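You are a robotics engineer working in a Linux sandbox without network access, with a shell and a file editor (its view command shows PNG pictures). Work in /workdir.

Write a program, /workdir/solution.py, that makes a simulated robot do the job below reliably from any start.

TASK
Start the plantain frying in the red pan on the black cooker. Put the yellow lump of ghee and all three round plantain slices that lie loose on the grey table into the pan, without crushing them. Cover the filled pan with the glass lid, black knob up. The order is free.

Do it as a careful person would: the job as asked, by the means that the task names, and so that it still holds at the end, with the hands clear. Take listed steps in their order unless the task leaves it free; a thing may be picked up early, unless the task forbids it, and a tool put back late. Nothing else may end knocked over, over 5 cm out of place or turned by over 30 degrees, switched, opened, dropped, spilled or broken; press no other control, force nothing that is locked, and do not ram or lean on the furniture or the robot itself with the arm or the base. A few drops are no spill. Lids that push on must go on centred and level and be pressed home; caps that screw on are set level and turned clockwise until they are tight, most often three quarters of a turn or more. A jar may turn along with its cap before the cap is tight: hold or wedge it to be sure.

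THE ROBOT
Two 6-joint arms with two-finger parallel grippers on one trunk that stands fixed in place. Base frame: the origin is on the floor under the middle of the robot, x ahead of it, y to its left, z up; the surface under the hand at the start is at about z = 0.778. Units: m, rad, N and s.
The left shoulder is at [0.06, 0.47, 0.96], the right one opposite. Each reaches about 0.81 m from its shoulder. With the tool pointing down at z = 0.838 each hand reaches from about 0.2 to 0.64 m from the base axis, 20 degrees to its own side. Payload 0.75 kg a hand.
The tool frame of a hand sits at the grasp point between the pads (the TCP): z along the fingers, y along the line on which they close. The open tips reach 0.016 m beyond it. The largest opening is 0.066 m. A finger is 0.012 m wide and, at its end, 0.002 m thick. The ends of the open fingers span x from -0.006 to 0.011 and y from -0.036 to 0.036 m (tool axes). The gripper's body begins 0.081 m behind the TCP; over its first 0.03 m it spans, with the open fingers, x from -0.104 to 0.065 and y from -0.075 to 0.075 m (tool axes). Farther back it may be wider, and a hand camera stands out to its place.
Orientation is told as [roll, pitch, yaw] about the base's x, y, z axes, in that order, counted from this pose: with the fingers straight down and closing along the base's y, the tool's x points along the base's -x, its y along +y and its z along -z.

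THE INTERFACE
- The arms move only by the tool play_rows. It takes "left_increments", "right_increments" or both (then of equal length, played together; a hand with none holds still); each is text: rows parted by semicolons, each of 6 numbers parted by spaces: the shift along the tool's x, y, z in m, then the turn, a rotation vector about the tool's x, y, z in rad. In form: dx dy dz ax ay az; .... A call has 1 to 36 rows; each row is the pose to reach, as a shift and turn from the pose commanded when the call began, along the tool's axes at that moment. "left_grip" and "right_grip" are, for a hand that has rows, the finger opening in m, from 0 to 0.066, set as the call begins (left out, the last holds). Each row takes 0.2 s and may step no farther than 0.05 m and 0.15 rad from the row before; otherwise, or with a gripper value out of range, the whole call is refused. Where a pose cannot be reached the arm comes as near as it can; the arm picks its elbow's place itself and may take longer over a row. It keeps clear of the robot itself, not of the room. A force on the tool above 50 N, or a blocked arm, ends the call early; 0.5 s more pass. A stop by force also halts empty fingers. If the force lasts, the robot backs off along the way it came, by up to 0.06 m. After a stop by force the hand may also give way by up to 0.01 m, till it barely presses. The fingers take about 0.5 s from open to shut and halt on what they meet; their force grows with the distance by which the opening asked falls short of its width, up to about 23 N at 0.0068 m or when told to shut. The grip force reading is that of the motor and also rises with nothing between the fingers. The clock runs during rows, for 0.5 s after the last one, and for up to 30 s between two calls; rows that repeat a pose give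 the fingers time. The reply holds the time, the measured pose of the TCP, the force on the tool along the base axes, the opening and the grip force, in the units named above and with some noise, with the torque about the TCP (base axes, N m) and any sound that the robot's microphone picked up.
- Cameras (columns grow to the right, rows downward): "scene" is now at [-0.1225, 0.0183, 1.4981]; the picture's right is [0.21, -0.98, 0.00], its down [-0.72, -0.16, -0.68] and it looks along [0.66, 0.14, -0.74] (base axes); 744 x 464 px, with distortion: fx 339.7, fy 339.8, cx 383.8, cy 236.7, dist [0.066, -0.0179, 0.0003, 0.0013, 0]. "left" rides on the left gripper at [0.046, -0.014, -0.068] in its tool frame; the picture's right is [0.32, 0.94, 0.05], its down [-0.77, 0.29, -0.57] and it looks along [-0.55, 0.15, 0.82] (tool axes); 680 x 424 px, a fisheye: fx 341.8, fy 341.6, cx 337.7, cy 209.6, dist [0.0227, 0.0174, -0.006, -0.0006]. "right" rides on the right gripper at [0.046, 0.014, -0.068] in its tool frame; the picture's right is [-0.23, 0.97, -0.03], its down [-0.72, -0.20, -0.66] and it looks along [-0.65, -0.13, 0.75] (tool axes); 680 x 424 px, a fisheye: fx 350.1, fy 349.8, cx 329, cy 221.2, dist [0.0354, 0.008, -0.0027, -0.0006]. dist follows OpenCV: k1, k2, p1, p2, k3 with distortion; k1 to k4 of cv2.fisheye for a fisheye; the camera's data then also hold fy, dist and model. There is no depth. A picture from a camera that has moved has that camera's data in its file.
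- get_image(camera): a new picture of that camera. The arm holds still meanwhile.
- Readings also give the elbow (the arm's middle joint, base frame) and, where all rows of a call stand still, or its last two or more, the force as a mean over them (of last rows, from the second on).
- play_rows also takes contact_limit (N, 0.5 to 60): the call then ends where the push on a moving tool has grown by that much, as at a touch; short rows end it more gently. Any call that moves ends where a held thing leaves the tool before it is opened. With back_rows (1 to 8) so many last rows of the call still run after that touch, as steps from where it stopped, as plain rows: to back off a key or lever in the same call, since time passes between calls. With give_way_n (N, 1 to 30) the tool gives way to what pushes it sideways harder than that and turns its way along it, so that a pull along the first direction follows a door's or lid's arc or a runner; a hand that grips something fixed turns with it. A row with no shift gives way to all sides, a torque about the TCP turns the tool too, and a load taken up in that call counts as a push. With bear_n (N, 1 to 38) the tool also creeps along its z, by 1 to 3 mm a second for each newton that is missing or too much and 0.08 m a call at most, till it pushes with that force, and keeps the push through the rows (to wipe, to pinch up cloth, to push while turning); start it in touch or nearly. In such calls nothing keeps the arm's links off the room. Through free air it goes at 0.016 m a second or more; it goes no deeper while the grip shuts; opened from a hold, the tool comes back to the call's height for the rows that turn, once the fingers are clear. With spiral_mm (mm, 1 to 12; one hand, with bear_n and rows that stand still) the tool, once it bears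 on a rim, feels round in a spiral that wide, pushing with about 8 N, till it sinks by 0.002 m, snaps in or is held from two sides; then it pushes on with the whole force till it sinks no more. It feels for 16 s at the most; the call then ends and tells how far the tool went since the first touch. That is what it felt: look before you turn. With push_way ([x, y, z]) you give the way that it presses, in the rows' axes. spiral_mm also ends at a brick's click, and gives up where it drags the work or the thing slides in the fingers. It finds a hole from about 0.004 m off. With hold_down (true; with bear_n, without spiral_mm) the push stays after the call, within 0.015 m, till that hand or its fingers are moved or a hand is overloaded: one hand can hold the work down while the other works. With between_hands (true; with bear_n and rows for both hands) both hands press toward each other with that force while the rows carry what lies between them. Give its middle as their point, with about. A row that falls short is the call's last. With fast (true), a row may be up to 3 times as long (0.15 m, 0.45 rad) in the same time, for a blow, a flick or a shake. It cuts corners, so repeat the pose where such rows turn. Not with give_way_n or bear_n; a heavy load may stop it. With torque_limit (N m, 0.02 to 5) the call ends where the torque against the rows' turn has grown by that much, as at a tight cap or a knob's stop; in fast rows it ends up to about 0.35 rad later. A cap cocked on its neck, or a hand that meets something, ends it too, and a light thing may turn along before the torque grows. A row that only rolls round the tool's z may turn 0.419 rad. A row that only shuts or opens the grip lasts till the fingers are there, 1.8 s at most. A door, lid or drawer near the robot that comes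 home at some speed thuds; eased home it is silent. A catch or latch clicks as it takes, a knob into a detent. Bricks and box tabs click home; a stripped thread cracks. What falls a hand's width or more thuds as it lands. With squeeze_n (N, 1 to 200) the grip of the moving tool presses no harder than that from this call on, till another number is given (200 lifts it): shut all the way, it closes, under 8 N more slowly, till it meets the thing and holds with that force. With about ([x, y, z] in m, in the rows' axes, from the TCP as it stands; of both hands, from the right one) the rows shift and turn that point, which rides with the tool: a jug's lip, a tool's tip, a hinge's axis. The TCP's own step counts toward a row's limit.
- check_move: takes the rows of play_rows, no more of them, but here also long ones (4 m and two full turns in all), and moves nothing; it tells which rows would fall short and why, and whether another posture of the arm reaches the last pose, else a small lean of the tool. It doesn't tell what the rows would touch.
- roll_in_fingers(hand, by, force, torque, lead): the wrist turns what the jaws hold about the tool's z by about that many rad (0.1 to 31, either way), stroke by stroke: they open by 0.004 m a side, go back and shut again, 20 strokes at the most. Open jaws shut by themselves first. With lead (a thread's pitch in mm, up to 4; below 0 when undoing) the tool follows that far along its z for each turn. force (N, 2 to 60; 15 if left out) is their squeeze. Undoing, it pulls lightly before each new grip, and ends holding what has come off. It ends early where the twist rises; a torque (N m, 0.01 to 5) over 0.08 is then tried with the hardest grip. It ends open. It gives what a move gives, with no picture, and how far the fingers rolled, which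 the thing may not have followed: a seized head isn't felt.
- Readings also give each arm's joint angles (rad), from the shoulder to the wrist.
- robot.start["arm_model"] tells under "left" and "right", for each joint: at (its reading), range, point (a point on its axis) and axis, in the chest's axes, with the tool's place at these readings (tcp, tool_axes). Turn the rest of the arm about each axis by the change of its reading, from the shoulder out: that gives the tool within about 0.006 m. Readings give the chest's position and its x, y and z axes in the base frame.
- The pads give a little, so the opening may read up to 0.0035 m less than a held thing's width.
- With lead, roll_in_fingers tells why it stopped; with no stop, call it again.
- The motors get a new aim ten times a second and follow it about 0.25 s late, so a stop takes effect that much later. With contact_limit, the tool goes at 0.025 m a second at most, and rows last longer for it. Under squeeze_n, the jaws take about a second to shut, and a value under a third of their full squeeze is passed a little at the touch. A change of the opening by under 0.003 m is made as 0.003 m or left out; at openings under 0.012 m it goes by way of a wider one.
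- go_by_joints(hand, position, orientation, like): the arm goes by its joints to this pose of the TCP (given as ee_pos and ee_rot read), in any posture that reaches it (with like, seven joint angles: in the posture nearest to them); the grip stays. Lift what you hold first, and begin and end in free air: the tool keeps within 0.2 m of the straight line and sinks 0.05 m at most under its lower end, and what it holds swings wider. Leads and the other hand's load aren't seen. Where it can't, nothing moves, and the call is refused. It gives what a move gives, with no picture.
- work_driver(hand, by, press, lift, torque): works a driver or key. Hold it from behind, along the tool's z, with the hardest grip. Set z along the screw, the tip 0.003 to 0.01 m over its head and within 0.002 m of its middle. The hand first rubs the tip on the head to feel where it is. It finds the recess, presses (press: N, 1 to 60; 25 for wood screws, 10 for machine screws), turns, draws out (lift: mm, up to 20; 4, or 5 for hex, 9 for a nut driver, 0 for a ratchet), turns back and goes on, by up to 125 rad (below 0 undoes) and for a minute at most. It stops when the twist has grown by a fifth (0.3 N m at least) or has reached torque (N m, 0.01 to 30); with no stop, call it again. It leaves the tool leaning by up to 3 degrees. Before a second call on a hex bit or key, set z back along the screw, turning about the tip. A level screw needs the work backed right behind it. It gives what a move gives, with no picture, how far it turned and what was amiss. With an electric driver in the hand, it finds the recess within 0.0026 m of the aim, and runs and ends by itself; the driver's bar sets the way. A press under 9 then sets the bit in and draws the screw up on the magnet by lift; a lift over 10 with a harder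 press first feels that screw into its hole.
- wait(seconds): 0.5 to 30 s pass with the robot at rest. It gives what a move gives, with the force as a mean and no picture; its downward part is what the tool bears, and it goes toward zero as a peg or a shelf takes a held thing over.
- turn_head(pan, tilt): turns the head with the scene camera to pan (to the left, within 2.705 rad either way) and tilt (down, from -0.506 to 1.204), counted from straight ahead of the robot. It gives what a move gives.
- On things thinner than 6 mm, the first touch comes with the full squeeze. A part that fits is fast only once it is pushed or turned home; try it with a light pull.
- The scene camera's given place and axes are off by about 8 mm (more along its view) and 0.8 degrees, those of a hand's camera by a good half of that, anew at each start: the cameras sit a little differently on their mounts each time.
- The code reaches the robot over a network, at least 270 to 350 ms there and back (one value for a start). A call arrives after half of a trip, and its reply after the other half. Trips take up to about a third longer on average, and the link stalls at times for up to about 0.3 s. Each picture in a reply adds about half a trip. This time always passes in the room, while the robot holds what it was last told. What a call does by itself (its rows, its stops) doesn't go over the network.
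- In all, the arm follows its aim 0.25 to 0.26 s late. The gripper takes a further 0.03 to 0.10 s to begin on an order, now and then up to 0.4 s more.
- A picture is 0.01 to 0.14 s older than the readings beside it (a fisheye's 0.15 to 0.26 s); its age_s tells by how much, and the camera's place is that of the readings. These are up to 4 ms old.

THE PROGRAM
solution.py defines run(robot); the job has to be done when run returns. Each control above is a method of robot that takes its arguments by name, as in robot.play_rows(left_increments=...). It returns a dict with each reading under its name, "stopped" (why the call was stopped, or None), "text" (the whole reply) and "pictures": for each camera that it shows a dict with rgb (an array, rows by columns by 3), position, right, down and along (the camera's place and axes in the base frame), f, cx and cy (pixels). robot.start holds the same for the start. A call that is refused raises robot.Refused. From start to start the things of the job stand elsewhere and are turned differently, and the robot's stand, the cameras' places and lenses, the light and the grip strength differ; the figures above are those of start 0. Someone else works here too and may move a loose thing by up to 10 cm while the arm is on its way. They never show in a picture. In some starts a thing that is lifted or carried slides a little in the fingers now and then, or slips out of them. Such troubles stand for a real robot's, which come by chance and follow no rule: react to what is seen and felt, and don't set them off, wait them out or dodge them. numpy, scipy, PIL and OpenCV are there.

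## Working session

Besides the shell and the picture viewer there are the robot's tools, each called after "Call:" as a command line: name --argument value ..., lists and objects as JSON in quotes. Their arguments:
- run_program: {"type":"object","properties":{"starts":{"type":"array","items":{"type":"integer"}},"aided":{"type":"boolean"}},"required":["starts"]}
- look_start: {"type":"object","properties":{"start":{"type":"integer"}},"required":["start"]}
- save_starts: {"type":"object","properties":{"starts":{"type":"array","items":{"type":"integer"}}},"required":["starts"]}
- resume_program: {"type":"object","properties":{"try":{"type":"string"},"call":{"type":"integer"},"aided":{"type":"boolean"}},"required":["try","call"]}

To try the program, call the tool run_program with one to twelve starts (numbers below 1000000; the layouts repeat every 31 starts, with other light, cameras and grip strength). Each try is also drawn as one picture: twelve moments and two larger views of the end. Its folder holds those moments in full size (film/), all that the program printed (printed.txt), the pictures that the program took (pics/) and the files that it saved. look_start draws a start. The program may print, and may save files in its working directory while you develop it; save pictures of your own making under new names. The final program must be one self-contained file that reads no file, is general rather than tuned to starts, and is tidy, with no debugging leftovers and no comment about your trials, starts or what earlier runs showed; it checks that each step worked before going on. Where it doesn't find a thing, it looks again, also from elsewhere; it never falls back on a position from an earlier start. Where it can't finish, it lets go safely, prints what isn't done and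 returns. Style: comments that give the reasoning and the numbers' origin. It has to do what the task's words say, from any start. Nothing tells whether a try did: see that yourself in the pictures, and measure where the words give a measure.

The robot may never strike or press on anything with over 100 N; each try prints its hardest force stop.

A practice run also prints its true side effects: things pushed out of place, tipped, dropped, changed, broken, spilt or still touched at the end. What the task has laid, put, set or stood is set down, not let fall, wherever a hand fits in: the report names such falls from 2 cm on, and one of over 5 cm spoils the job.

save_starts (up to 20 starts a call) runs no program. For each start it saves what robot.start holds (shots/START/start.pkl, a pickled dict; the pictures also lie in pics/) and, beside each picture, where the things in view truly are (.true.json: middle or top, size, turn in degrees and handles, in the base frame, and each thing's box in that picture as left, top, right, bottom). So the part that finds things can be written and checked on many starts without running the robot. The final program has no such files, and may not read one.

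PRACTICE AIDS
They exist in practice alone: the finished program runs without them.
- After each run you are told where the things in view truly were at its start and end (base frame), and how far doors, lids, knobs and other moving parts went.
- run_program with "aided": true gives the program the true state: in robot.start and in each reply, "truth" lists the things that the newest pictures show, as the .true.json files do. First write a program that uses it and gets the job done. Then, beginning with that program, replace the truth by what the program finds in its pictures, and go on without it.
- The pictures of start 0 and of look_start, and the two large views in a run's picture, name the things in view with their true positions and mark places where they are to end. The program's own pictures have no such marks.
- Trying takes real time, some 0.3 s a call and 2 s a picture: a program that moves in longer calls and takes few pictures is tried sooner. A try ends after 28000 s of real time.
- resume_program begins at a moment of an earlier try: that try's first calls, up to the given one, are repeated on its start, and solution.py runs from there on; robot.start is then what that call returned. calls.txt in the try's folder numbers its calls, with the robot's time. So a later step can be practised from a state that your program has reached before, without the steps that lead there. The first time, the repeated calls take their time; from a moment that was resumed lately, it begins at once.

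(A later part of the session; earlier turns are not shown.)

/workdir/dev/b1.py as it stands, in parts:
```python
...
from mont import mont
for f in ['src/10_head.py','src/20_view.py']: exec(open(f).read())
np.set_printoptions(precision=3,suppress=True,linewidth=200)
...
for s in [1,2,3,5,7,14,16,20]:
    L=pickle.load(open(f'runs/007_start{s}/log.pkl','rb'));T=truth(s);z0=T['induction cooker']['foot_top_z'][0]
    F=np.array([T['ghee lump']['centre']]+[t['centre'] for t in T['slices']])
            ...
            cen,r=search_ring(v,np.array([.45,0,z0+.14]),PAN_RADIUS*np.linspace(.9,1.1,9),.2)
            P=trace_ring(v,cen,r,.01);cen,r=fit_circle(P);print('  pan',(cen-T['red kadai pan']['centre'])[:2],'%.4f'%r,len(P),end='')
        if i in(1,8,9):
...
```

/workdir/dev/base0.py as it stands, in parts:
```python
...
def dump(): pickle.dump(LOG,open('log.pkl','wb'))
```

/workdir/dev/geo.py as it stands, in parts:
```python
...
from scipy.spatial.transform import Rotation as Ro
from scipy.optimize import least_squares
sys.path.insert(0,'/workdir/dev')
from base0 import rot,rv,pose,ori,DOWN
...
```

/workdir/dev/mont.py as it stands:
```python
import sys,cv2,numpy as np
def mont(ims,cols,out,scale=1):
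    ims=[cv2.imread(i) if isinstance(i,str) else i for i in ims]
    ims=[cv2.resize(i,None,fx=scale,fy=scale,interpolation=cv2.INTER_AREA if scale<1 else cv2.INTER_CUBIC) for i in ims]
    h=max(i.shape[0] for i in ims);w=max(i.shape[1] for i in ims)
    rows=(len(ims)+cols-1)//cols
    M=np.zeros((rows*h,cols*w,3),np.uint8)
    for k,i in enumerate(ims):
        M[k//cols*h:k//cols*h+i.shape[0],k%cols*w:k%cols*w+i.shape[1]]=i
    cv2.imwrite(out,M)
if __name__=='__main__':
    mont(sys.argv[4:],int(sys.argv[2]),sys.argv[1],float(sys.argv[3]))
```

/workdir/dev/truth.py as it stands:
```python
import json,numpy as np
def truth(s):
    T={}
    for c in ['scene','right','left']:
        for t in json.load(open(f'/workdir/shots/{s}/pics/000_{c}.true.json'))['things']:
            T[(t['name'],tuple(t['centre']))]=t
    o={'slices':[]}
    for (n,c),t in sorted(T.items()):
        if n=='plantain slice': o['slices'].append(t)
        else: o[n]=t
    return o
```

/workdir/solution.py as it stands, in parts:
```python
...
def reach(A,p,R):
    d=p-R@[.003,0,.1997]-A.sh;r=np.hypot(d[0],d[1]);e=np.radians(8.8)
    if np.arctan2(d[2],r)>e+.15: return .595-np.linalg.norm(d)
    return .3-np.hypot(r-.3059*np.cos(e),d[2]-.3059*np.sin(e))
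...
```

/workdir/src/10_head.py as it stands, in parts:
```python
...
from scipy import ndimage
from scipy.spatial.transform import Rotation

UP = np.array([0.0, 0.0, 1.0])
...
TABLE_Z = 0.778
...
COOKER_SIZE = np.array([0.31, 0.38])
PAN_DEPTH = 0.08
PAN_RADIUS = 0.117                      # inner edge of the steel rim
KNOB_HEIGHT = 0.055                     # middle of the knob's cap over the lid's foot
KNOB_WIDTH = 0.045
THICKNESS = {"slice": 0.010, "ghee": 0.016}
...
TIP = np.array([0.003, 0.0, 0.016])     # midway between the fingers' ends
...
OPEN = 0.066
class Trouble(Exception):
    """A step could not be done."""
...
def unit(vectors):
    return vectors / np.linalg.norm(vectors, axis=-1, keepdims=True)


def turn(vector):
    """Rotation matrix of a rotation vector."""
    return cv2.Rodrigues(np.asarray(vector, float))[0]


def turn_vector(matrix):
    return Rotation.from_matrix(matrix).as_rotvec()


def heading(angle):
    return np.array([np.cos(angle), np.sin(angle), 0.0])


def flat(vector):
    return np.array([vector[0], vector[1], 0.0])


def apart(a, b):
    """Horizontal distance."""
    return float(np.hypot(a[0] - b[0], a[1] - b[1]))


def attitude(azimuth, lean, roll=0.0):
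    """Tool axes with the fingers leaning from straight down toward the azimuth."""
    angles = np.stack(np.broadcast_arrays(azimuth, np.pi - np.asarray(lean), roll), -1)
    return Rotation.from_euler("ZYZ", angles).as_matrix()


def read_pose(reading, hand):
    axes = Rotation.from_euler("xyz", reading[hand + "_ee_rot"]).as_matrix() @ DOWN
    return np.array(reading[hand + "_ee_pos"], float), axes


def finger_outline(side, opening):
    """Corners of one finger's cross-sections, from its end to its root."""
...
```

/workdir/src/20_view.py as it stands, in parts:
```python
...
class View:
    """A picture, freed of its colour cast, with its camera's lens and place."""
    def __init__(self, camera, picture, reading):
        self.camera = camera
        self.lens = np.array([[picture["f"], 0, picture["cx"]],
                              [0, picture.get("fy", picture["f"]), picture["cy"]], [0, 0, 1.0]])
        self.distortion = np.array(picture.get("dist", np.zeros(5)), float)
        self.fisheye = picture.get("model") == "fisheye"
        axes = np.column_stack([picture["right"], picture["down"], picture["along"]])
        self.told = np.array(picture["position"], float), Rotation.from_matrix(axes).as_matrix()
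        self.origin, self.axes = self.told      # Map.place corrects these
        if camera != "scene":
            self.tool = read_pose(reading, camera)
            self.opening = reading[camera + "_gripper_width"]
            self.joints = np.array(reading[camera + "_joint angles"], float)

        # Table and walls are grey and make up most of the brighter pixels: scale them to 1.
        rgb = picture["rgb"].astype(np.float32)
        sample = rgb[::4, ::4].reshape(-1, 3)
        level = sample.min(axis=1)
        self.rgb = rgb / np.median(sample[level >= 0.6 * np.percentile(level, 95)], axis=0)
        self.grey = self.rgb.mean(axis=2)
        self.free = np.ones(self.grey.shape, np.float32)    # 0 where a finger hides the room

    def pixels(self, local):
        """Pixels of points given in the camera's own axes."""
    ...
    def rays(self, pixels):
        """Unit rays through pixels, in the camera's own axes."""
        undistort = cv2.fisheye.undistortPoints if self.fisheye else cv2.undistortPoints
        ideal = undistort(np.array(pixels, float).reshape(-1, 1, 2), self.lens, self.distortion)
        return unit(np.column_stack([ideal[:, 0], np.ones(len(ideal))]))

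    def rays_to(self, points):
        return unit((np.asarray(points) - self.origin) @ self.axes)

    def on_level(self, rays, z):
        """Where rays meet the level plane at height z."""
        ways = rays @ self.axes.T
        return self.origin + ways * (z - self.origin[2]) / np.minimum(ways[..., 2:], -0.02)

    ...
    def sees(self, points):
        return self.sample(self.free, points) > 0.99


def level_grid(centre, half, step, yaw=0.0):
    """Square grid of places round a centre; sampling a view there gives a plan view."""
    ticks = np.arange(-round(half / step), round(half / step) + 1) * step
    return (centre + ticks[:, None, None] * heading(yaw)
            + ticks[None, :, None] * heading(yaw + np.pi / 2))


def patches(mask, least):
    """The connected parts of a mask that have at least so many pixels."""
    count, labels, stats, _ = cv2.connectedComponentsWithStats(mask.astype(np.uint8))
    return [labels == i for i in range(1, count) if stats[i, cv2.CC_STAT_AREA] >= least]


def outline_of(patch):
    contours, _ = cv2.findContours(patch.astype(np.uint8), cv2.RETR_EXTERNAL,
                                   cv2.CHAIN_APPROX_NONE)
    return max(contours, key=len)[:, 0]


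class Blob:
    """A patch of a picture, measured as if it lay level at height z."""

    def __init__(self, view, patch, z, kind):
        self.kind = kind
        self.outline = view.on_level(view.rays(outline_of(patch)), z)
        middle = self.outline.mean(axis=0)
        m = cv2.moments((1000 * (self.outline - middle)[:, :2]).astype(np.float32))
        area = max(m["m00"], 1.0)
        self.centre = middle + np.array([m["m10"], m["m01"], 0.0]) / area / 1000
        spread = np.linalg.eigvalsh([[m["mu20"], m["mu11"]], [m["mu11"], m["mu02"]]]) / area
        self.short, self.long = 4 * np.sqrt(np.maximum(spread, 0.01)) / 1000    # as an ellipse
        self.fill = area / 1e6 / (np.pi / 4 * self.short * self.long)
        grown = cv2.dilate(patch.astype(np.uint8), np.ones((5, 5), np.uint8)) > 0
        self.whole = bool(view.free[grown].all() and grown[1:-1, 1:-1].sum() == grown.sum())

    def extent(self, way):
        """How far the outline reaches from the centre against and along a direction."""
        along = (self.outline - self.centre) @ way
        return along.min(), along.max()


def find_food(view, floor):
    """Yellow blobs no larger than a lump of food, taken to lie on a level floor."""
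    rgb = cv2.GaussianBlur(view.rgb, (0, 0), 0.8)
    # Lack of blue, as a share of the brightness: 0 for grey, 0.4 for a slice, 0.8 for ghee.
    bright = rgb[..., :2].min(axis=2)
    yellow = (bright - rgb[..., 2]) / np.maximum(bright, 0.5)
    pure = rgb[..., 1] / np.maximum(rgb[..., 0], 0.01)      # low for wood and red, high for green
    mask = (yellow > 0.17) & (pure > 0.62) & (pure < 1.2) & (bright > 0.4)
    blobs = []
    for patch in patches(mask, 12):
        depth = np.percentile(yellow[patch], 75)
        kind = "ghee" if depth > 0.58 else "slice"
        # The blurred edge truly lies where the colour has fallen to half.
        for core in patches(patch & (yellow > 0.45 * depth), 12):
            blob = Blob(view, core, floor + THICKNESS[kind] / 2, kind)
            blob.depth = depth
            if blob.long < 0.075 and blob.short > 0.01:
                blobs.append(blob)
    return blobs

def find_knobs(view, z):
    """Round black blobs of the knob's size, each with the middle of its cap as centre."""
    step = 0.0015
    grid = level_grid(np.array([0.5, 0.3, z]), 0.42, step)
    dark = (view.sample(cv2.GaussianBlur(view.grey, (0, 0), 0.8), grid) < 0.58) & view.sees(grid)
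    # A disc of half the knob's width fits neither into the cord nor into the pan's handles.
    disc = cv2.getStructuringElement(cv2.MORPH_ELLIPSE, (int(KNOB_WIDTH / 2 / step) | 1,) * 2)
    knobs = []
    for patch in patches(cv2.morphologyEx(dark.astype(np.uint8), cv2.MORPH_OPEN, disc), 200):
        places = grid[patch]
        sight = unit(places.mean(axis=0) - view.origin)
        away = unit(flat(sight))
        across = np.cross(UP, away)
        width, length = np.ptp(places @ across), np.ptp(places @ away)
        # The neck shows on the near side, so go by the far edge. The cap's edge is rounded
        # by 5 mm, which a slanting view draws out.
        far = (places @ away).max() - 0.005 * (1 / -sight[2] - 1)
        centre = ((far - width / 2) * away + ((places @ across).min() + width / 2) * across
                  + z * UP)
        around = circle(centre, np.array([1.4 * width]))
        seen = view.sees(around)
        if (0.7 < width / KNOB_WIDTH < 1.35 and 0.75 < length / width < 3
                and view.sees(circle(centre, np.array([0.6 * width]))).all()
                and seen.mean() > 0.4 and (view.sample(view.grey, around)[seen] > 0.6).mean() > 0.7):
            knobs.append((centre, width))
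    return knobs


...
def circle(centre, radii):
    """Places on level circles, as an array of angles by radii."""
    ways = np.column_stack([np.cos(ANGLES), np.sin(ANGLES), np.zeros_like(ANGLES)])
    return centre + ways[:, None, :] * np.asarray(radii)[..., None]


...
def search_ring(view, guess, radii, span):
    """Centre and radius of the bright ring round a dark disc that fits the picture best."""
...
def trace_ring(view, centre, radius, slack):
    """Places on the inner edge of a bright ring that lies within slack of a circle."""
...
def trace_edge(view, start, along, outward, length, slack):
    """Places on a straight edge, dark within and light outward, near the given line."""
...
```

```bash
cd /workdir; python3 - <<'E'
s=open('src/20_view.py').read()
a=s.index("        # Table and walls are grey");b=s.index("        self.grey = ")
s=s[:a]+'''        # The table is grey and makes up most of the light pixels in its direction: scale it to 1.
        rgb = picture["rgb"].astype(np.float32)
        rows, columns = np.mgrid[:rgb.shape[0]:6, :rgb.shape[1]:6].reshape(2, -1)
        places = self.on_level(self.rays(np.column_stack([columns, rows])), TABLE_Z)
        sample = rgb[rows, columns]
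        light = sample.min(axis=1) >= 0.5 * np.percentile(sample.min(axis=1), 95)
        table = light & on_table(places)
        self.rgb = rgb / np.median(sample[table if table.sum() > 150 else light], axis=0)
'''+s[b:]
open('src/20_view.py','w').write(s)
s=open('src/10_head.py').read()
s=s.replace('''def attitude(''','''def on_table(places):
    """Whether places lie in the part of the room where the table is sought."""
    return (places[..., 0] > 0.2) & (places[..., 0] < 1.0) & (abs(places[..., 1]) < 0.7)


def attitude(''')
open('src/10_head.py','w').write(s)
E
cat > dev/b2.py <<'E'
import sys,glob,pickle,time,os
sys.path.insert(0,'/workdir/dev')
from truth import truth
from mont import mont
for f in ['src/10_head.py','src/20_view.py']: exec(open(f).read())
ims=[]
for s in sorted(map(int,os.listdir('shots'))):
    d=pickle.load(open(f'shots/{s}/start.pkl','rb'));T=truth(s);z0=T['induction cooker']['foot_top_z'][0]
    F=np.array([T['ghee lump']['centre']]+[t['centre'] for t in T['slices']])
    v=View('right',d['pictures']['right'],d)
    g=level_grid(F.mean(0)+[.06,0,0],.2,.003)
    rgb=cv2.GaussianBlur(v.rgb,(0,0),1.0);br=rgb[...,:2].mean(2);y=(br-rgb[...,2])/np.maximum(br,.7)
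    Y=v.sample(y,g);q=np.digitize(Y,[.06,.1,.14,.2,.3,.5]);pal=np.array([[0,0,0],[90,0,0],[255,0,0],[0,160,0],[0,255,255],[0,128,255],[0,0,255]],np.uint8)
    ims.append(np.hstack([(v.sample(v.rgb,g)*150).clip(0,255).astype(np.uint8)[...,::-1],pal[q]]))
mont(ims,6,'dev/m1.png',.9)
E
python3 dev/b2.py
```

```text
(no output)
```

View /workdir/dev/m1.png

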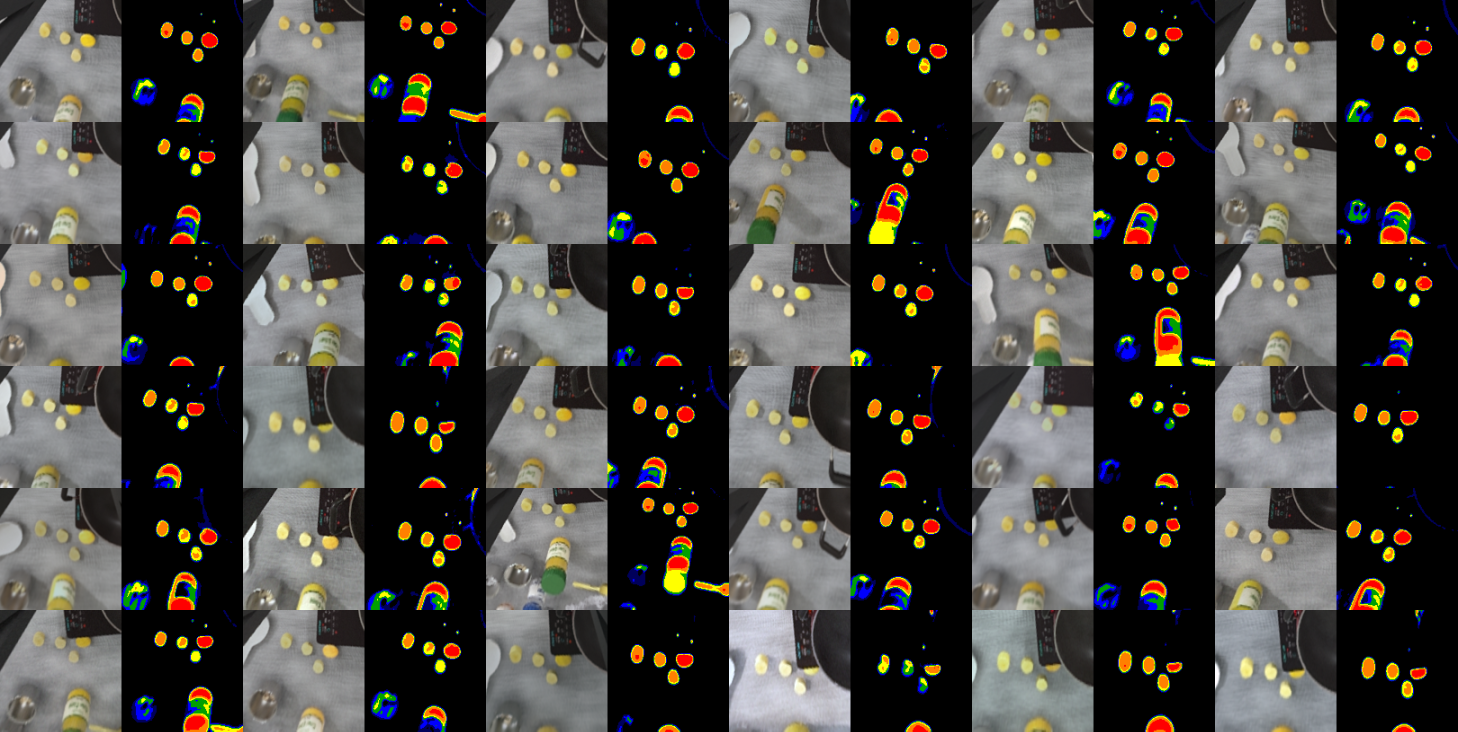

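```bash
cd /workdir; python3 - <<'E'
s=open('src/20_view.py').read()
a=s.index("class Blob:");b=s.index("def find_knobs")
s=s[:a]+'''class Blob:
    """A yellow patch of a picture, measured as if it lay level at height z."""

    def __init__(self, view, patch, yellow, z):
        hull = cv2.convexHull(outline_of(patch))
        filled = cv2.fillConvexPoly(np.zeros(patch.shape, np.uint8), hull, 1)
        self.outline = view.on_level(view.rays(outline_of(filled)), z)
        middle = self.outline.mean(axis=0)
        m = cv2.moments((1000 * (self.outline - middle)[:, :2]).astype(np.float32))
        area = max(m["m00"], 1.0)
        self.centre = middle + np.array([m["m10"], m["m01"], 0.0]) / area / 1000
        spread = np.linalg.eigvalsh([[m["mu20"], m["mu11"]], [m["mu11"], m["mu02"]]]) / area
        self.short, self.long = 4 * np.sqrt(np.maximum(spread, 0.01)) / 1000    # as an ellipse
        self.ray = view.rays_to(self.centre)
        self.yellow = np.percentile(yellow[patch], 75)
        self.solid = patch.sum() / filled.sum()

        grown = cv2.dilate(filled, np.ones((5, 5), np.uint8)) > 0
        self.whole = bool(view.free[grown].all() and grown[1:-1, 1:-1].sum() == grown.sum())
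        # Loose food has only grey or black round it, unlike a part of a jar or a nut in a bowl.
        around = self.centre + 1.45 * (self.outline - self.centre)
        self.alone = np.percentile(view.sample(yellow, around[None]), 70) < 0.03 + 0.1 * self.yellow

    def extent(self, way):
        """How far the outline reaches from the centre against and along a direction."""
        along = (self.outline - self.centre) @ way
        return along.min(), along.max()

    def is_lump(self):
        """Whether it has a slice's or the ghee's size and their plump, convex shape."""
        return (0.022 < self.short < 0.06 and self.long < 1.9 * self.short and self.solid > 0.8
                and self.alone)


def yellowness(view):
    """Lack of blue as a share of the brightness: under 0.06 for the table, 0.1 to 0.5 for a
    slice and more for the ghee. Red, green and dark things count as 0."""
    red, green, blue = cv2.split(cv2.GaussianBlur(view.rgb, (0, 0), 1.0))
    bright = (red + green) / 2
    share = (bright - blue) / np.maximum(bright, 0.7)
    return share * ((green > 0.55 * red) & (green < 1.25 * red) & (bright > 0.4))


def find_food(view, z):
    """Yellow blobs no larger than a lump of food, taken to lie with their middles at height z."""
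    yellow = yellowness(view)
    blobs = []
    for patch in patches(yellow > 0.065, 15):
        # A blurred edge truly lies about where the colour has fallen to half.
        cores = patches(patch & (yellow > 0.45 * np.percentile(yellow[patch], 75)), 15)
        blobs += [Blob(view, core, yellow, z) for core in cores]
    return [blob for blob in blobs
            if blob.long < 0.08 and blob.short > 0.01 and blob.yellow > 0.085
            and on_table(blob.centre)]


'''+s[b:]
s+='''def find_fingertips(views):
    """Pixels of the two open fingers' outer tips, which stay put while the room moves behind."""
    grey = np.max([cv2.GaussianBlur(view.grey, (0, 0), 0.7) for view in views], axis=0)
    view = views[0]
    rows, columns = np.indices(grey.shape)
    tips = {}
    for side in (1, -1):
        outline = view.pixels(view.rays_to(view.true_tool[0] + finger_outline(side, OPEN)
                                           @ view.true_tool[1].T))
        tip, root = outline[0], outline[8:12].mean(axis=0)
        near = np.hypot(columns - tip[0], rows - tip[1]) < 70       # the mount's error, and more
        dark, light = np.percentile(grey[near], [2, 70])
        parts = patches(near & (grey < (dark + light) / 2), 200)
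        if parts and dark < 0.7 * light:
            edge = outline_of(max(parts, key=np.sum))
            # The tip is the corner that juts out between the finger's back and its blunt end.
            way = unit(tip - root) + unit(tip - outline[3])
            tips[side] = edge[(edge @ way).argmax()]
    return tips


'''
open('src/20_view.py','w').write(s)
s=open('src/10_head.py').read()
s=s.replace("from scipy.spatial","from scipy.optimize import least_squares\nfrom scipy.spatial").replace("KNOB_WIDTH = 0.045","KNOB_WIDTH = 0.042").replace("PAN_RADIUS = 0.117","PAN_RADIUS = 0.115")
open('src/10_head.py','w').write(s)
E
cat > dev/b3.py <<'E'
import sys,glob,pickle,time,os
sys.path.insert(0,'/workdir/dev')
from truth import truth
from mont import mont
for f in ['src/10_head.py','src/20_view.py']: exec(open(f).read())
np.set_printoptions(precision=1,suppress=True,linewidth=200)
def mask(v):
    for side in(1,-1):
        o=v.pixels(v.rays_to(v.true_tool[0]+finger_outline(side,v.opening)@v.true_tool[1].T))
        for i in range(0,20,4): cv2.fillConvexPoly(v.free,cv2.convexHull(np.rint(o[i:i+8]).astype(np.int32)),0)
    v.free=cv2.erode(v.free,np.ones((9,9),np.uint8))
def place(v,mount,e):
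    p,R=v.tool;R2=turn(e[:3])@R;p2=p+e[3:];v.true_tool=p2,R2
    v.origin=p2+R2@(R.T@(v.told[0]-p)+mount[3:]);v.axes=R2@turn(mount[:3])@R.T@v.told[1]
def curve_res(v,kind,rays,X):
    if kind=='pt': return ((v.rays_to(X)-rays)/.003).ravel()
    P=v.on_level(rays,X[2]);d=np.linalg.norm(P-v.origin,axis=1)*.003
    if kind=='ring': return (np.linalg.norm(P-X[:3],axis=1)-X[3])/d*np.sqrt(10/len(P))
    return (P-X[:3])@heading(X[3]-(kind=='right')*np.pi/2)/d*np.sqrt(4/len(P))
OUT={};ims=[]
if __name__=='__main__':
  for s in [1,2,3,5,7,14,16,20]:
    L=pickle.load(open(f'runs/007_start{s}/log.pkl','rb'));T=truth(s);ck=T['induction cooker'];z0=ck['foot_top_z'][0]
    F=np.array([T['ghee lump']['centre']]+[t['centre'] for t in T['slices']]);yaw=np.radians(ck['yaw'])
    cor=np.array(ck['centre'])+.155*heading(yaw)+.1915*heading(yaw-np.pi/2)+[0,0,.03];pan=np.r_[T['red kadai pan']['centre'][:2],z0+.14]
    for h,idx in (('right',[0,2,3,4,5,6,7]),('left',[0,8,9,10,11])):
        V=[View(h,L[i]['pictures'][h],L[i]) for i in idx]
        for v in V: place(v,np.zeros(6),np.zeros(6))
        tips=find_fingertips(V);v=V[1]
        def f(m):
            place(v,m,np.zeros(6))
            return np.r_[m/np.repeat([.008,.005],3),np.concatenate([(v.rays_to(v.true_tool[0]+v.true_tool[1]@finger_outline(k,OPEN)[0])-v.rays(u)[0])/.003 for k,u in tips.items()])]
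        r=least_squares(f,np.zeros(6));m=r.x;print(s,h,m*1000,'%.1f'%r.cost)
        O=[]
        for v in V:
            place(v,m,np.zeros(6));mask(v);obs=[];im=(v.rgb[...,::-1]*150).clip(0,255).astype(np.uint8).copy();im[v.free==0,2]+=50
            B=[b for b in find_food(v,z0+.006) if b.whole and b.is_lump()]
            for b in B:
                d=np.linalg.norm(F-b.centre,axis=1)
                if d.min()<.033 and h=='right': obs.append(('pt',b.ray,d.argmin()))
            if v.sees(circle(pan,[.115])).mean()>.3:
                cen,rr=search_ring(v,pan,PAN_RADIUS*np.linspace(.88,1.1,12),.05);P=trace_ring(v,cen,rr,.01)
                if len(P)>35: obs.append(('ring',v.rays_to(P),0))
            if (v.origin-cor)@heading(yaw)<-.01 and h=='right':
                P=trace_edge(v,cor,heading(yaw+np.pi/2),heading(yaw),.38,.04)
                if len(P)>12: obs.append(('far',v.rays_to(P),0))
            if (v.origin-cor)@heading(yaw-np.pi/2)<-.01 and h=='right':
                P=trace_edge(v,cor,-heading(yaw),heading(yaw-np.pi/2),.3,.04)
                if len(P)>12: obs.append(('right',v.rays_to(P),0))
            for k,ry,_ in obs:
                for u in v.pixels(np.atleast_2d(ry)): cv2.circle(im,tuple(u.astype(int)),3,(0,255,0) if k!='pt' else (255,0,0),-1)
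            if s in(3,16) and h=='right': ims.append(im)
            v.rgb=v.grey=v.free=None;O.append((v.__dict__,obs))
        OUT[s,h]=m,O
  pickle.dump(OUT,open('dev/obs.pkl','wb'));mont(ims[:6]+ims[7:13],4,'dev/m1.png',.55)
E
python3 dev/b3.py
```

```text
1 right [-1.1 -0.2  0.5  1.9  3.7 -5.1] 0.9
1 left [-1.  -1.   1.4 -2.9  0.9 -2.7] 0.4
2 right [-1.3  1.2  2.1  7.9  3.  -5. ] 2.0
2 left [ 5.   0.5 -6.2  0.5 -3.4  3.2] 1.2
3 right [-1.3 -0.7  0.  -4.9  2.5  3.5] 0.9
3 left [ 3.2 -0.8 -6.9 -0.4 -0.9 -6.1] 1.5
5 right [-0.3  0.7  1.4  7.1  0.5 -8.2] 2.4
5 left [ -0.7   0.4   1.6   7.6  -3.2 -11.9] 4.4
7 right [-0.9  0.5  2.3  2.4 -0.6 -0.3] 0.2
7 left [ 2.1  0.2 -1.7 -2.2 -2.1  5.7] 0.9
14 right [-2.1  0.2  3.8  4.   1.5 -5.6] 1.3
14 left [-0.4 -0.1  1.2 -2.4  0.1  3.5] 0.4
16 right [-0.  -0.6  0.3 -3.9 -1.5  2.7] 0.5
16 left [ 4.4 -0.1 -7.5  0.4 -2.1 -1.7] 1.1
20 right [ 0.9  0.3 -0.   4.5 -1.4 -5.7] 1.1
20 left [ 0.1 -0.4 -2.1  1.   1.6 -6.1] 0.9
```

View /workdir/dev/m1.png

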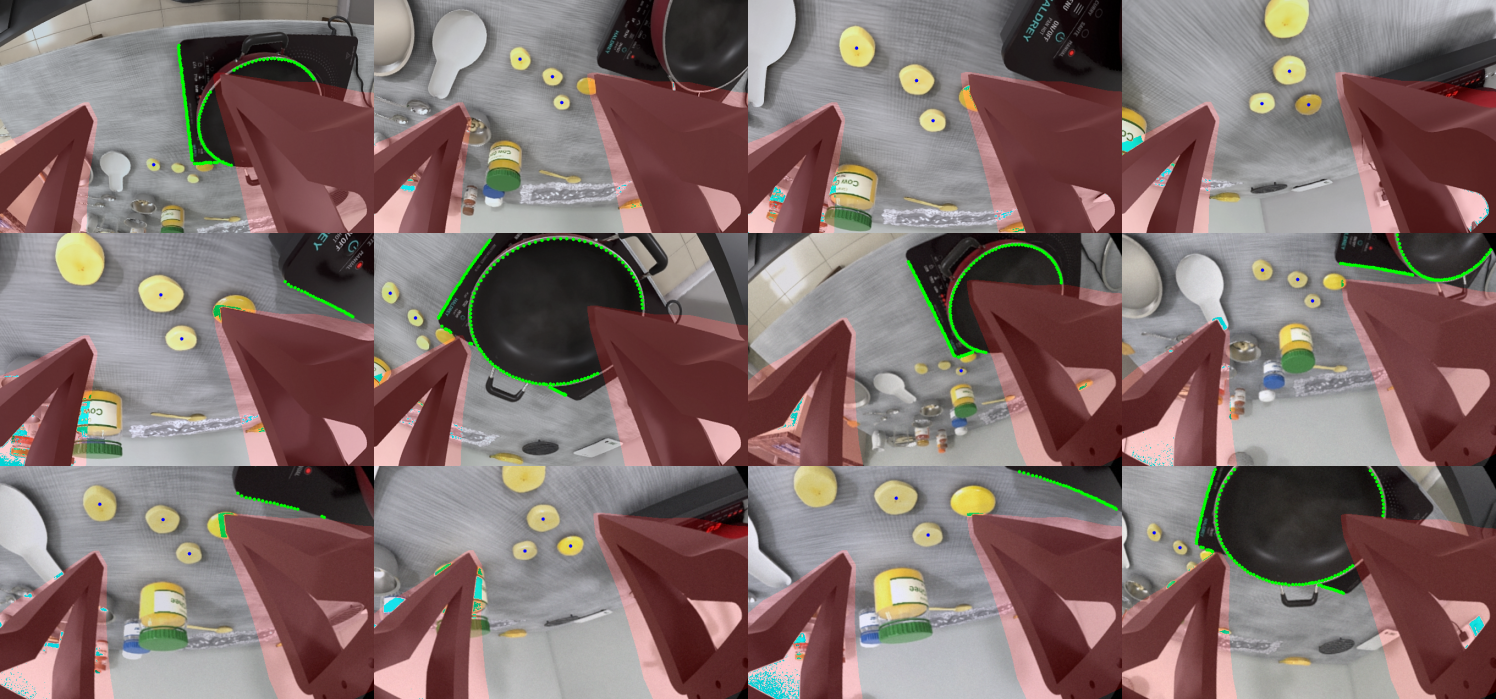

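```bash
cd /workdir; cat > dev/b4.py <<'E'
from b3 import *
OUT=pickle.load(open('dev/obs.pkl','rb'))
def screws(model,q,chest):
    R=np.eye(3);t=np.zeros(3);o=[]
    for a,p,q0,qq in zip(model['axis'],model['point'],model['at'],q):
        if not any(a):continue
        a=R@unit(np.array(a));p=R@p+t;o.append((a,p+chest));W=turn(a*(qq-q0));R=W@R;t=W@(t-p)+p
    return o
res={}
for name in ['toolrot+t','azrot+t','joints','joints+toolrot+t','toolrot+azrot+t']:
  tot=[]
  for s in [1,2,3,5,7,14,16,20]:
    T=truth(s);ck=T['induction cooker'];z0=ck['foot_top_z'][0];am=pickle.load(open(f'shots/{s}/start.pkl','rb'))['arm_model']['right']
    F=np.array([T['ghee lump']['centre']]+[t['centre'] for t in T['slices']]);yaw=np.radians(ck['yaw'])
    m,O=OUT[s,'right'];V=[]
    for d,obs in O:
        v=View.__new__(View);v.__dict__.update(d);v.obs=obs;p,R=v.tool
        J=np.array([np.r_[a,np.cross(a,p-c)] for a,c in screws(am,v.joints,[0,0,.96])]).T
        Z=np.zeros((3,3));A=turn([0,0,v.joints[0]]);parts={'toolrot':np.r_[R,Z]*.05,'azrot':np.r_[A,Z]*.05,'t':np.r_[Z,A]*.008,'joints':J*.03}
        v.B=np.hstack([parts[k] for k in name.split('+')]);V.append(v)
    n=V[0].B.shape[1]
    def f(x):
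        cor=np.r_[np.array(ck['centre'])+(.155+x[0]*.003)*heading(yaw)+(.1915+x[1]*.003)*heading(yaw-np.pi/2)+[0,0,.03],yaw];pan=np.r_[T['red kadai pan']['centre'][:2],z0+.14+x[2]*.01,.115+x[3]*.005]
        o=[x]
        for v in V:
            place(v,m,v.B@x[4:])
            for k,ry,i in v.obs:
                r=curve_res(v,k,ry,F[i] if k=='pt' else pan if k=='ring' else cor);o.append(r/(1+r@r/50)**.25)
        return np.concatenate(o)
    r=least_squares(f,np.zeros(4+n));tot.append(r.cost);f(r.x)
    if name=='joints+toolrot+t':
        print(s,r.x[:4]*[3,3,10,5],np.degrees(r.x[4:10]*.03),np.degrees(r.x[10:13]*.05),r.x[13:]*8)
        for v in (V[0],V[3],V[4]): e=v.B@r.x[4:];print('     ',np.degrees(e[:3]),e[3:]*1000,end='')
        print()
  print(name,np.array(tot))
E
python3 dev/b4.py
```

```text
toolrot+t [765.6 626.  397.8 251.3 245.7 455.4 550.6 552.4]
azrot+t [447.7 157.  142.  114.9 148.2 215.5 385.  180.1]
joints [193.   41.9 136.4  62.7  68.9 204.  158.3  55.4]
1 [ -2.2   0.6 -15.1   4.1] [ 1.3  0.4 -0.5 -3.1 -0.5  0.7] [-0.4 -0.8  1.3] [-0.7 -1.2 -2.1]
      [-1.  -3.5 -1.5] [ 4.1  0.6 -2.1]      [-1.9  0.4  0.2] [-0.3  2.  -7.3]      [-1.2 -1.9  0.7] [ 1.6  4.4 -1.9]
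2 [ -2.3  -1.6 -16.    3. ] [-0.6  0.  -1.   2.9  1.3 -0.1] [ 0.4 -0.   0.1] [-0.6 -4.6 -5.8]
      [0.6 2.5 0.4] [-1.4 -3.1 -1.5]      [ 2.9  0.3 -0.8] [ 1.  -1.7  3.4]      [ 2.1  1.3 -1.8] [ 1.6 -3.2 -1.8]
3 [ -2.1  -0.2 -14.6   3.4] [ 0.3 -0.5 -0.1  1.2  3.5  0.4] [ 0.6 -0.5  1.1] [  9.8 -14.   -8. ]
      [-2.5  2.  -0.8] [ 5.  -6.8 -3.9]      [1.3 2.8 0.2] [-0.8 -6.1 -2.1]      [ 0.1  2.8 -1.5] [ 2.7 -6.6 -7. ]
5 [ -2.4  -0.1 -17.3   3.8] [ 0.4  0.1 -1.6  1.2  2.1  0.9] [ 0.5 -0.   2. ] [ -0.6  -8.7 -10.7]
      [-0.5  1.3 -2.2] [-0.6 -4.2 -3.3]      [ 1.8  1.2 -1.6] [-1.1  0.3 -1.6]      [ 1.5  1.2 -2.8] [ 1.2 -1.1 -4.8]
7 [ -2.    0.9 -14.    3.4] [-0.4  0.  -0.7  1.3  0.8  1.1] [0.5 0.4 3.3] [-0.  -1.1 -5.5]
      [ 0.2  1.5 -4.6] [-1.3 -0.  -2. ]      [ 1.5  1.8 -4.6] [ 2.  -0.8 -0. ]      [ 2.1  1.4 -5.3] [ 2.  -1.5 -2.6]
14 [ -1.   -0.7 -12.5   2.9] [ 0.3 -0.2  0.2  1.8  1.9 -0.4] [ 0.3 -0.4 -1.1] [  6.3 -13.8  -1.3]
      [-1.1  2.1  2.2] [ 4.4 -4.4 -0.7]      [1.8 0.4 2.3] [-1.  -5.2  2.7]      [0.3 1.8 1.4] [ 1.4 -5.  -2.6]
16 [ -3.1  -0.6 -15.7   2.9] [ 1.   0.5 -1.1 -2.2 -0.2  1. ] [ 0.3 -0.2  2.4] [-1.2 -0.4 -5.5]
      [-0.7 -2.5 -3. ] [ 2.6  2.1 -3.2]      [-1.6  0.3 -2.1] [-0.2  3.4 -7.9]      [-0.5 -1.4 -2. ] [ 0.9  4.8 -3.3]
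20 [ -1.5  -0.7 -16.3   3.2] [-1.1 -0.1 -0.9  2.4  0.1 -0. ] [ 0.2 -0.3  0. ] [-4.2  2.5 -8.6]
      [ 2.   0.8 -0.4] [-5.2  0.4 -3.1]      [ 2.3 -1.6 -1.8] [ 2.6 -1.1  1.4]      [ 2.2 -0.9 -2.2] [ 1.2 -2.  -1.8]
joints+toolrot+t [129.9  24.8  50.3  22.4  27.7 128.7 139.3  29.3]
toolrot+azrot+t [251.1 118.2  59.3  57.7  58.9 163.9 194.6 155.2]
```

```bash
cd /workdir; sed -i 's/^PAN_DEPTH = 0.08/PAN_DEPTH = 0.065/; s/^PAN_RADIUS = 0.115/PAN_RADIUS = 0.118/; /from scipy.optimize/d' src/10_head.py
sed -i '/self.joints = /d' src/20_view.py
cat > src/30_map.py <<'E'
# ---------------------------------------------------------------- the map

class Touch:
    """The moment at which a hand's fingertips rest on the table; the map takes it like a view."""

    def __init__(self, hand, reading):
        self.camera = hand
        self.tool = self.told = read_pose(reading, hand)
        self.opening = reading[hand + "_gripper_width"]


class Map:
    """Least-squares estimate of the things' places and of the cameras' and arms' errors."""

    PIXEL = 0.003       # the angle of one pixel, taken as the error of a sighting

    def __init__(self, arms):
        self.arms = arms
        self.value, self.prior = {}, {}
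        self.sightings = {}                 # view: [(kind, landmark, rays)]
        self.latest = {}                    # hand: its newest view in the map
        # A camera's error is a turn and a shift, of the sizes that the robot's data state.
        self.add("scene", np.zeros(6), [0.012] * 3 + [0.008, 0.008, 0.012])
        for hand in arms:
            self.add((hand, "mount"), np.zeros(6), [0.008] * 3 + [0.005] * 3)
            # An arm's error is an offset of each joint, largest in the wrist, and a sag.
            self.add((hand, "arm"), np.zeros(9), [0.02] * 3 + [0.045] * 3 + [0.003, 0.003, 0.006])
        self.add("table", [TABLE_Z], [0.04])

    def add(self, name, value, spread):
        self.value[name] = np.array(value, float)
        self.prior[name] = np.array(value, float), np.array(spread, float)

    def landmark(self, place, height, height_spread, extra=0.0, extra_spread=1.0):
        """A new landmark: x, y, its height over the table and a radius or a direction."""
        name = len(self.value)
        self.add(name, [place[0], place[1], height, extra], [0.1, 0.1, height_spread, extra_spread])
        return name

    @property
    def table(self):
        return self.value["table"][0]

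    def where(self, landmark):
        return self.value[landmark][:3] + self.table * UP

    def extra(self, landmark):
        return self.value[landmark][3]

    def arm_error(self, hand, twists, view=None):
        """Turn and shift from the read pose of the TCP to its true pose."""
        offsets = self.value[hand, "arm"]
        error = twists @ (offsets[:6] + self.value.get(view, 0.0))
        return turn(error[:3]), error[3:] + offsets[6:]

    def place(self, view):
        """Put a view's camera where the map now holds it to have been."""
        origin, axes = view.told
        if view.camera == "scene":
            error = self.value["scene"]
            view.origin, view.axes = origin + axes @ error[3:], axes @ turn(error[:3])
            return
        position, tool = view.tool
        if not hasattr(view, "twists"):
            view.twists = self.arms[view.camera].twists(position, tool)
        twist, shift = self.arm_error(view.camera, view.twists, view)
        mount = self.value[view.camera, "mount"]
        view.true_tool = position + shift, twist @ tool
        view.origin = position + shift + twist @ (origin - position + tool @ mount[3:])
        view.axes = twist @ axes @ turn(mount[:3])

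    def note(self, view, kind, landmark, rays):
        if view not in self.sightings and view.camera != "scene":
            # The joints' play makes each posture's error a little different.
            self.add(view, np.zeros(6), [0.0015] * 3 + [0.008, 0.006, 0.008])
            self.latest[view.camera] = view
        self.sightings.setdefault(view, []).append((kind, landmark, rays))

    def misfits(self, view):
        """For each sighting of a view, how far it is from the map, in standard errors."""
        self.place(view)
        misfits = []
        for kind, landmark, rays in self.sightings[view]:
            if kind == "point":
                misfit = (view.rays_to(self.where(landmark)) - rays) / self.PIXEL
                misfit /= np.hypot(1, 0.001 / self.PIXEL    # a lump's middle is vague by 1 mm
                                   / np.linalg.norm(self.where(landmark) - view.origin))
            elif kind in ("tips", "touch"):
                position, tool = view.true_tool
                ends = np.array([finger_outline(side, view.opening)[:4] for side in (1, -1)])
                ends = position + ends @ tool.T
                misfit = ((view.rays_to(ends[:, 0]) - rays).ravel() / self.PIXEL if kind == "tips"
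                          else np.array([ends[..., 2].min() - self.table]) / 0.0007)
            else:
                middle, extra = self.where(landmark), self.extra(landmark)
                places = view.on_level(rays, middle[2])
                if kind == "ring":
                    off = np.linalg.norm(places - middle, axis=1) - extra
                else:
                    off = (places - middle) @ heading(extra - (kind == "right edge") * np.pi / 2)
                # Neighbouring places on a curve err alike; ten of them count as one.
                misfit = off / np.linalg.norm(places - view.origin, axis=1) / self.PIXEL / 10 ** 0.5
            misfits.append(misfit)
        return misfits

    def solve(self, tolerances=(20, 6, 3)):
        """Gauss-Newton steps that give less and less weight to sightings that don't fit."""
        ends = np.cumsum([len(value) for value in self.value.values()])
        slots = {name: np.arange(end - len(value), end)
                 for (name, value), end in zip(self.value.items(), ends)}
        mean, spread = (np.concatenate([prior[i] for prior in self.prior.values()]) for i in (0, 1))
        for tolerance in tolerances:
            normal = np.diag(spread ** -2.0)
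            gradient = (np.concatenate(list(self.value.values())) - mean) / spread ** 2
            for view, sightings in self.sightings.items():
                names = ["scene"] if view.camera == "scene" else [
                    (view.camera, "arm"), (view.camera, "mount"), view]
                names += dict.fromkeys(["table"] + [s[1] for s in sightings if s[1] is not None])
                misfits = self.misfits(view)
                weight = np.concatenate([np.full(len(m), 1 / (1 + m @ m / tolerance ** 2))
                                         for m in misfits])
                misfit, slopes = np.concatenate(misfits), []
                for name in names:
                    for i in range(len(self.value[name])):
                        self.value[name][i] += 1e-5
                        slopes.append((np.concatenate(self.misfits(view)) - misfit) / 1e-5)
                        self.value[name][i] -= 1e-5
                slopes, used = np.array(slopes), np.concatenate([slots[name] for name in names])
                normal[np.ix_(used, used)] += slopes * weight @ slopes.T
                gradient[used] += slopes * weight @ misfit
            step = np.linalg.solve(normal, gradient)
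            for name, slot in slots.items():
                self.value[name] -= step[slot]
        for view in self.sightings:
            self.place(view)


E
cat > src/40_arm.py <<'E'
# ---------------------------------------------------------------- the arms

class Arm:
    """One arm's geometry and moves. Targets are true places of the point between the fingertips.

    The shoulder's friction makes a rising hand trail its command by up to 4 cm, a sinking one
    by a few millimetres. So every exact place is approached from above, and lifts are generous.
    """

    def __init__(self, job, hand):
        self.job, self.hand = job, hand
        start = job.reading
        model = start["arm_model"][hand]
        shoulder, elbow, wrist = (np.array(model["point"][i]) for i in (1, 3, 5))
        self.shoulder = shoulder + start["chest position"]
        self.upper, self.fore = np.linalg.norm(elbow - shoulder), np.linalg.norm(wrist - elbow)
        self.wrist = np.array(model["tool_axes"]) @ (wrist - model["tcp"])
        self.least_rise = (np.arcsin((elbow - shoulder)[2] / self.upper)
                           - (model["range"][1][1] - model["at"][1]))
        self.command = read_pose(start, hand)
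        camera, (position, axes) = start["pictures"][hand], self.command
        self.lens = (camera["position"] - position) @ axes
        self.camera_body = self.lens - 0.01 * np.array(camera["along"]) @ axes

    # Geometry; position and axes are the TCP's and may be stacks of them.

    def azimuth(self, place):
        return np.arctan2(place[1] - self.shoulder[1], place[0] - self.shoulder[0])

    def posture(self, position, axes):
        """Elbow, wrist, and by how much the wrist could go farther out."""
        wrist = position + axes @ self.wrist
        span = wrist - self.shoulder
        out, length = unit(span * [1, 1, 0]), np.linalg.norm(span, axis=-1, keepdims=True)
        slope = np.arcsin(span[..., 2:] / length)

        def elbow_at(rise):
            return self.shoulder + self.upper * (np.cos(rise) * out + np.sin(rise) * UP)

        cosine = (self.upper ** 2 + length ** 2 - self.fore ** 2) / (2 * self.upper * length)
        # Reach ends at the shoulder's stop, or with the elbow 0.24 rad short of straight.
        farthest = elbow_at(np.maximum(self.least_rise, slope + 0.12))
        return (elbow_at(slope + np.arccos(np.clip(cosine, -1, 1))), wrist,
                self.fore - np.linalg.norm(wrist - farthest, axis=-1))

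    def reaches(self, position, axes, spare=0.001):
        """In reach, and with the wrist bent: a straight one can't turn the hand sideways."""
        elbow, wrist, left = self.posture(position, axes)
        forearm, fingers = unit(wrist - elbow), axes[..., 2]
        return ((left > spare) & ((forearm * fingers).sum(-1) < np.cos(0.2))
                & (fingers[..., 2] < forearm[..., 2]))

    def twists(self, position, axes):
        """Turn and shift of the TCP for one radian of each joint, as columns."""
        elbow, wrist, _ = self.posture(position, axes)
        side, forearm = unit(np.cross(UP, wrist - self.shoulder)), unit(wrist - elbow)
        lines = [(UP, self.shoulder), (side, self.shoulder), (side, elbow), (forearm, wrist),
                 (unit(np.cross(forearm, axes[:, 2])), wrist), (axes[:, 2], wrist)]
        return np.array([[*axis, *np.cross(axis, position - point)] for axis, point in lines]).T

    def body(self, opening):
        """The hand's outline as balls (x, y, z, radius) in tool axes."""
        points = [*finger_outline(1, opening), *finger_outline(-1, opening)]
        points += itertools.product((-0.021, 0.021), np.linspace(-0.075, 0.075, 11),
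                                    (-0.07, -0.094))                                    # rail
        points += itertools.product((-0.104, -0.06), (-0.022, 0.022), (-0.085, -0.12))  # bracket
        balls = [(*point, 0.0) for point in points] + [(*self.camera_body, 0.013)]
        return np.array(balls + [(-0.008, 0.0, z, 0.03) for z in (-0.12, -0.16, -0.2)])

    # Readings.

    def error(self, position, axes):
        world = self.job.map
        return world.arm_error(self.hand, self.twists(position, axes), world.latest.get(self.hand))

    def pose(self):
        """True place of the point between the fingertips, and the tool's true axes."""
        position, axes = read_pose(self.job.reading, self.hand)
        twist, shift = self.error(position, axes)
        return position + shift + twist @ axes @ TIP, twist @ axes

    @property
    def tip(self):
        return self.pose()[0]

    @property
    def opening(self):
        return self.job.reading[self.hand + "_gripper_width"]

    # Moves.

    def call(self, rows, **options):
        text = ";".join(" ".join(f"{number:.5f}" for number in row) for row in rows)
        self.job.reading = self.job.robot.play_rows(**{self.hand + "_increments": text}, **options)
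        position, axes = read_pose(self.job.reading, self.hand)
        astray = (np.linalg.norm(position - self.command[0]) > 0.08
                  or np.linalg.norm(turn_vector(axes.T @ self.command[1])) > 0.22)
        if self.job.reading["stopped"] or astray:
            self.command = position, axes       # the next rows count from where it halted
            raise Trouble(f"the {self.hand} arm halted: {self.job.reading['stopped'] or 'short'}")

    def play(self, position, axes, pace):
        """Go straight to a commanded pose of the TCP, easing in and out; pace 1 is the fastest."""
        while True:
            start, frame = self.command
            whole = np.concatenate([(position - start) @ frame, turn_vector(frame.T @ axes)])
            # Easing makes the longest row pi / 2 times the mean; rows allow 0.05 m and 0.15 rad.
            rows = max(np.linalg.norm(whole[:3]) / 0.03, np.linalg.norm(whole[3:]) / 0.09) / pace
            share = min(1.0, 35 / max(rows, 1))
            whole *= share
            self.command = start + frame @ whole[:3], frame @ turn(whole[3:])
            ease = 0.5 - 0.5 * np.cos(np.linspace(0, np.pi, int(rows * share) + 2)[1:])
            self.call(ease[:, None] * whole)
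            if share == 1.0:
                return

    def move(self, tip, axes, pace=1.0):
        """Bring the fingertips to a place; where it is too far, the hand leans out more."""
        side = unit(np.cross(tip - self.shoulder, UP))
        for lean in np.arange(0.0, 1.0, 0.01):
            true_axes = turn(lean * side) @ axes
            position = tip - true_axes @ TIP
            twist, shift = self.error(position, true_axes)
            if self.reaches(position - shift, twist.T @ true_axes):
                return self.play(position - shift, twist.T @ true_axes, pace)
        raise Trouble(f"{np.round(tip, 2)} is out of the {self.hand} arm's reach")

    def nudge(self, shift, pace=0.5):
        """Shift the fingertips a little by waist, shoulder and wrist. The elbow stays, since
        a nearly straight arm would turn each of its millimetres into several in height."""
        position, axes = self.command
        goal = position + axes @ TIP + shift
        for _ in range(4):
            tip, wrist = position + axes @ TIP, position + axes @ self.wrist
            side = unit(np.cross(UP, wrist - self.shoulder))
            lines = [(side, wrist), (side, self.shoulder), (UP, self.shoulder)]
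            effect = np.column_stack([np.cross(axis, tip - point) for axis, point in lines])
            for (axis, point), angle in zip(lines, np.linalg.solve(effect, goal - tip)):
                swing = turn(axis * angle)
                position, axes = point + swing @ (position - point), swing @ axes
        self.play(position, axes, pace)

    def swing_up(self, height, pace=0.5):
        """Raise the command by the shoulder alone, which always stays within reach."""
        position, axes = self.command
        side = unit(np.cross(position + axes @ self.wrist - self.shoulder, UP))
        swing = turn(side * height / apart(position, self.shoulder))
        self.play(self.shoulder + swing @ (position - self.shoulder), swing @ axes, pace)

    def descend(self, goal):
        """Sink onto a place in ever shorter steps, each making good the sideways error."""
        for _ in range(8):
            gap = goal - self.tip
            if gap[2] > -0.0012:
                return
            sink = -gap[2] if gap[2] > -0.005 else -0.6 * gap[2]
            self.nudge(np.clip(flat(gap), -0.012, 0.012) - sink * UP)
            if sink > 0.004 and (goal - self.tip)[2] - gap[2] < 0.15 * sink:
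                raise Trouble(f"something stops the {self.hand} hand on its way down")

    def feel_down(self, depth, step=0.003):
        """Sink till the hand no longer follows. The soft arm then presses with about 1 N a mm."""
        for _ in range(int(depth / step) + 1):
            height = self.tip[2]
            self.nudge(-step * UP)
            if height - self.tip[2] < 0.3 * step:
                return True
        return False

    def grip(self, opening, squeeze):
        self.call(np.zeros((2, 6)), squeeze_n=squeeze,
                  **{self.hand + "_grip": float(np.clip(opening, 0, OPEN))})


E
```

```text
(no output)
```

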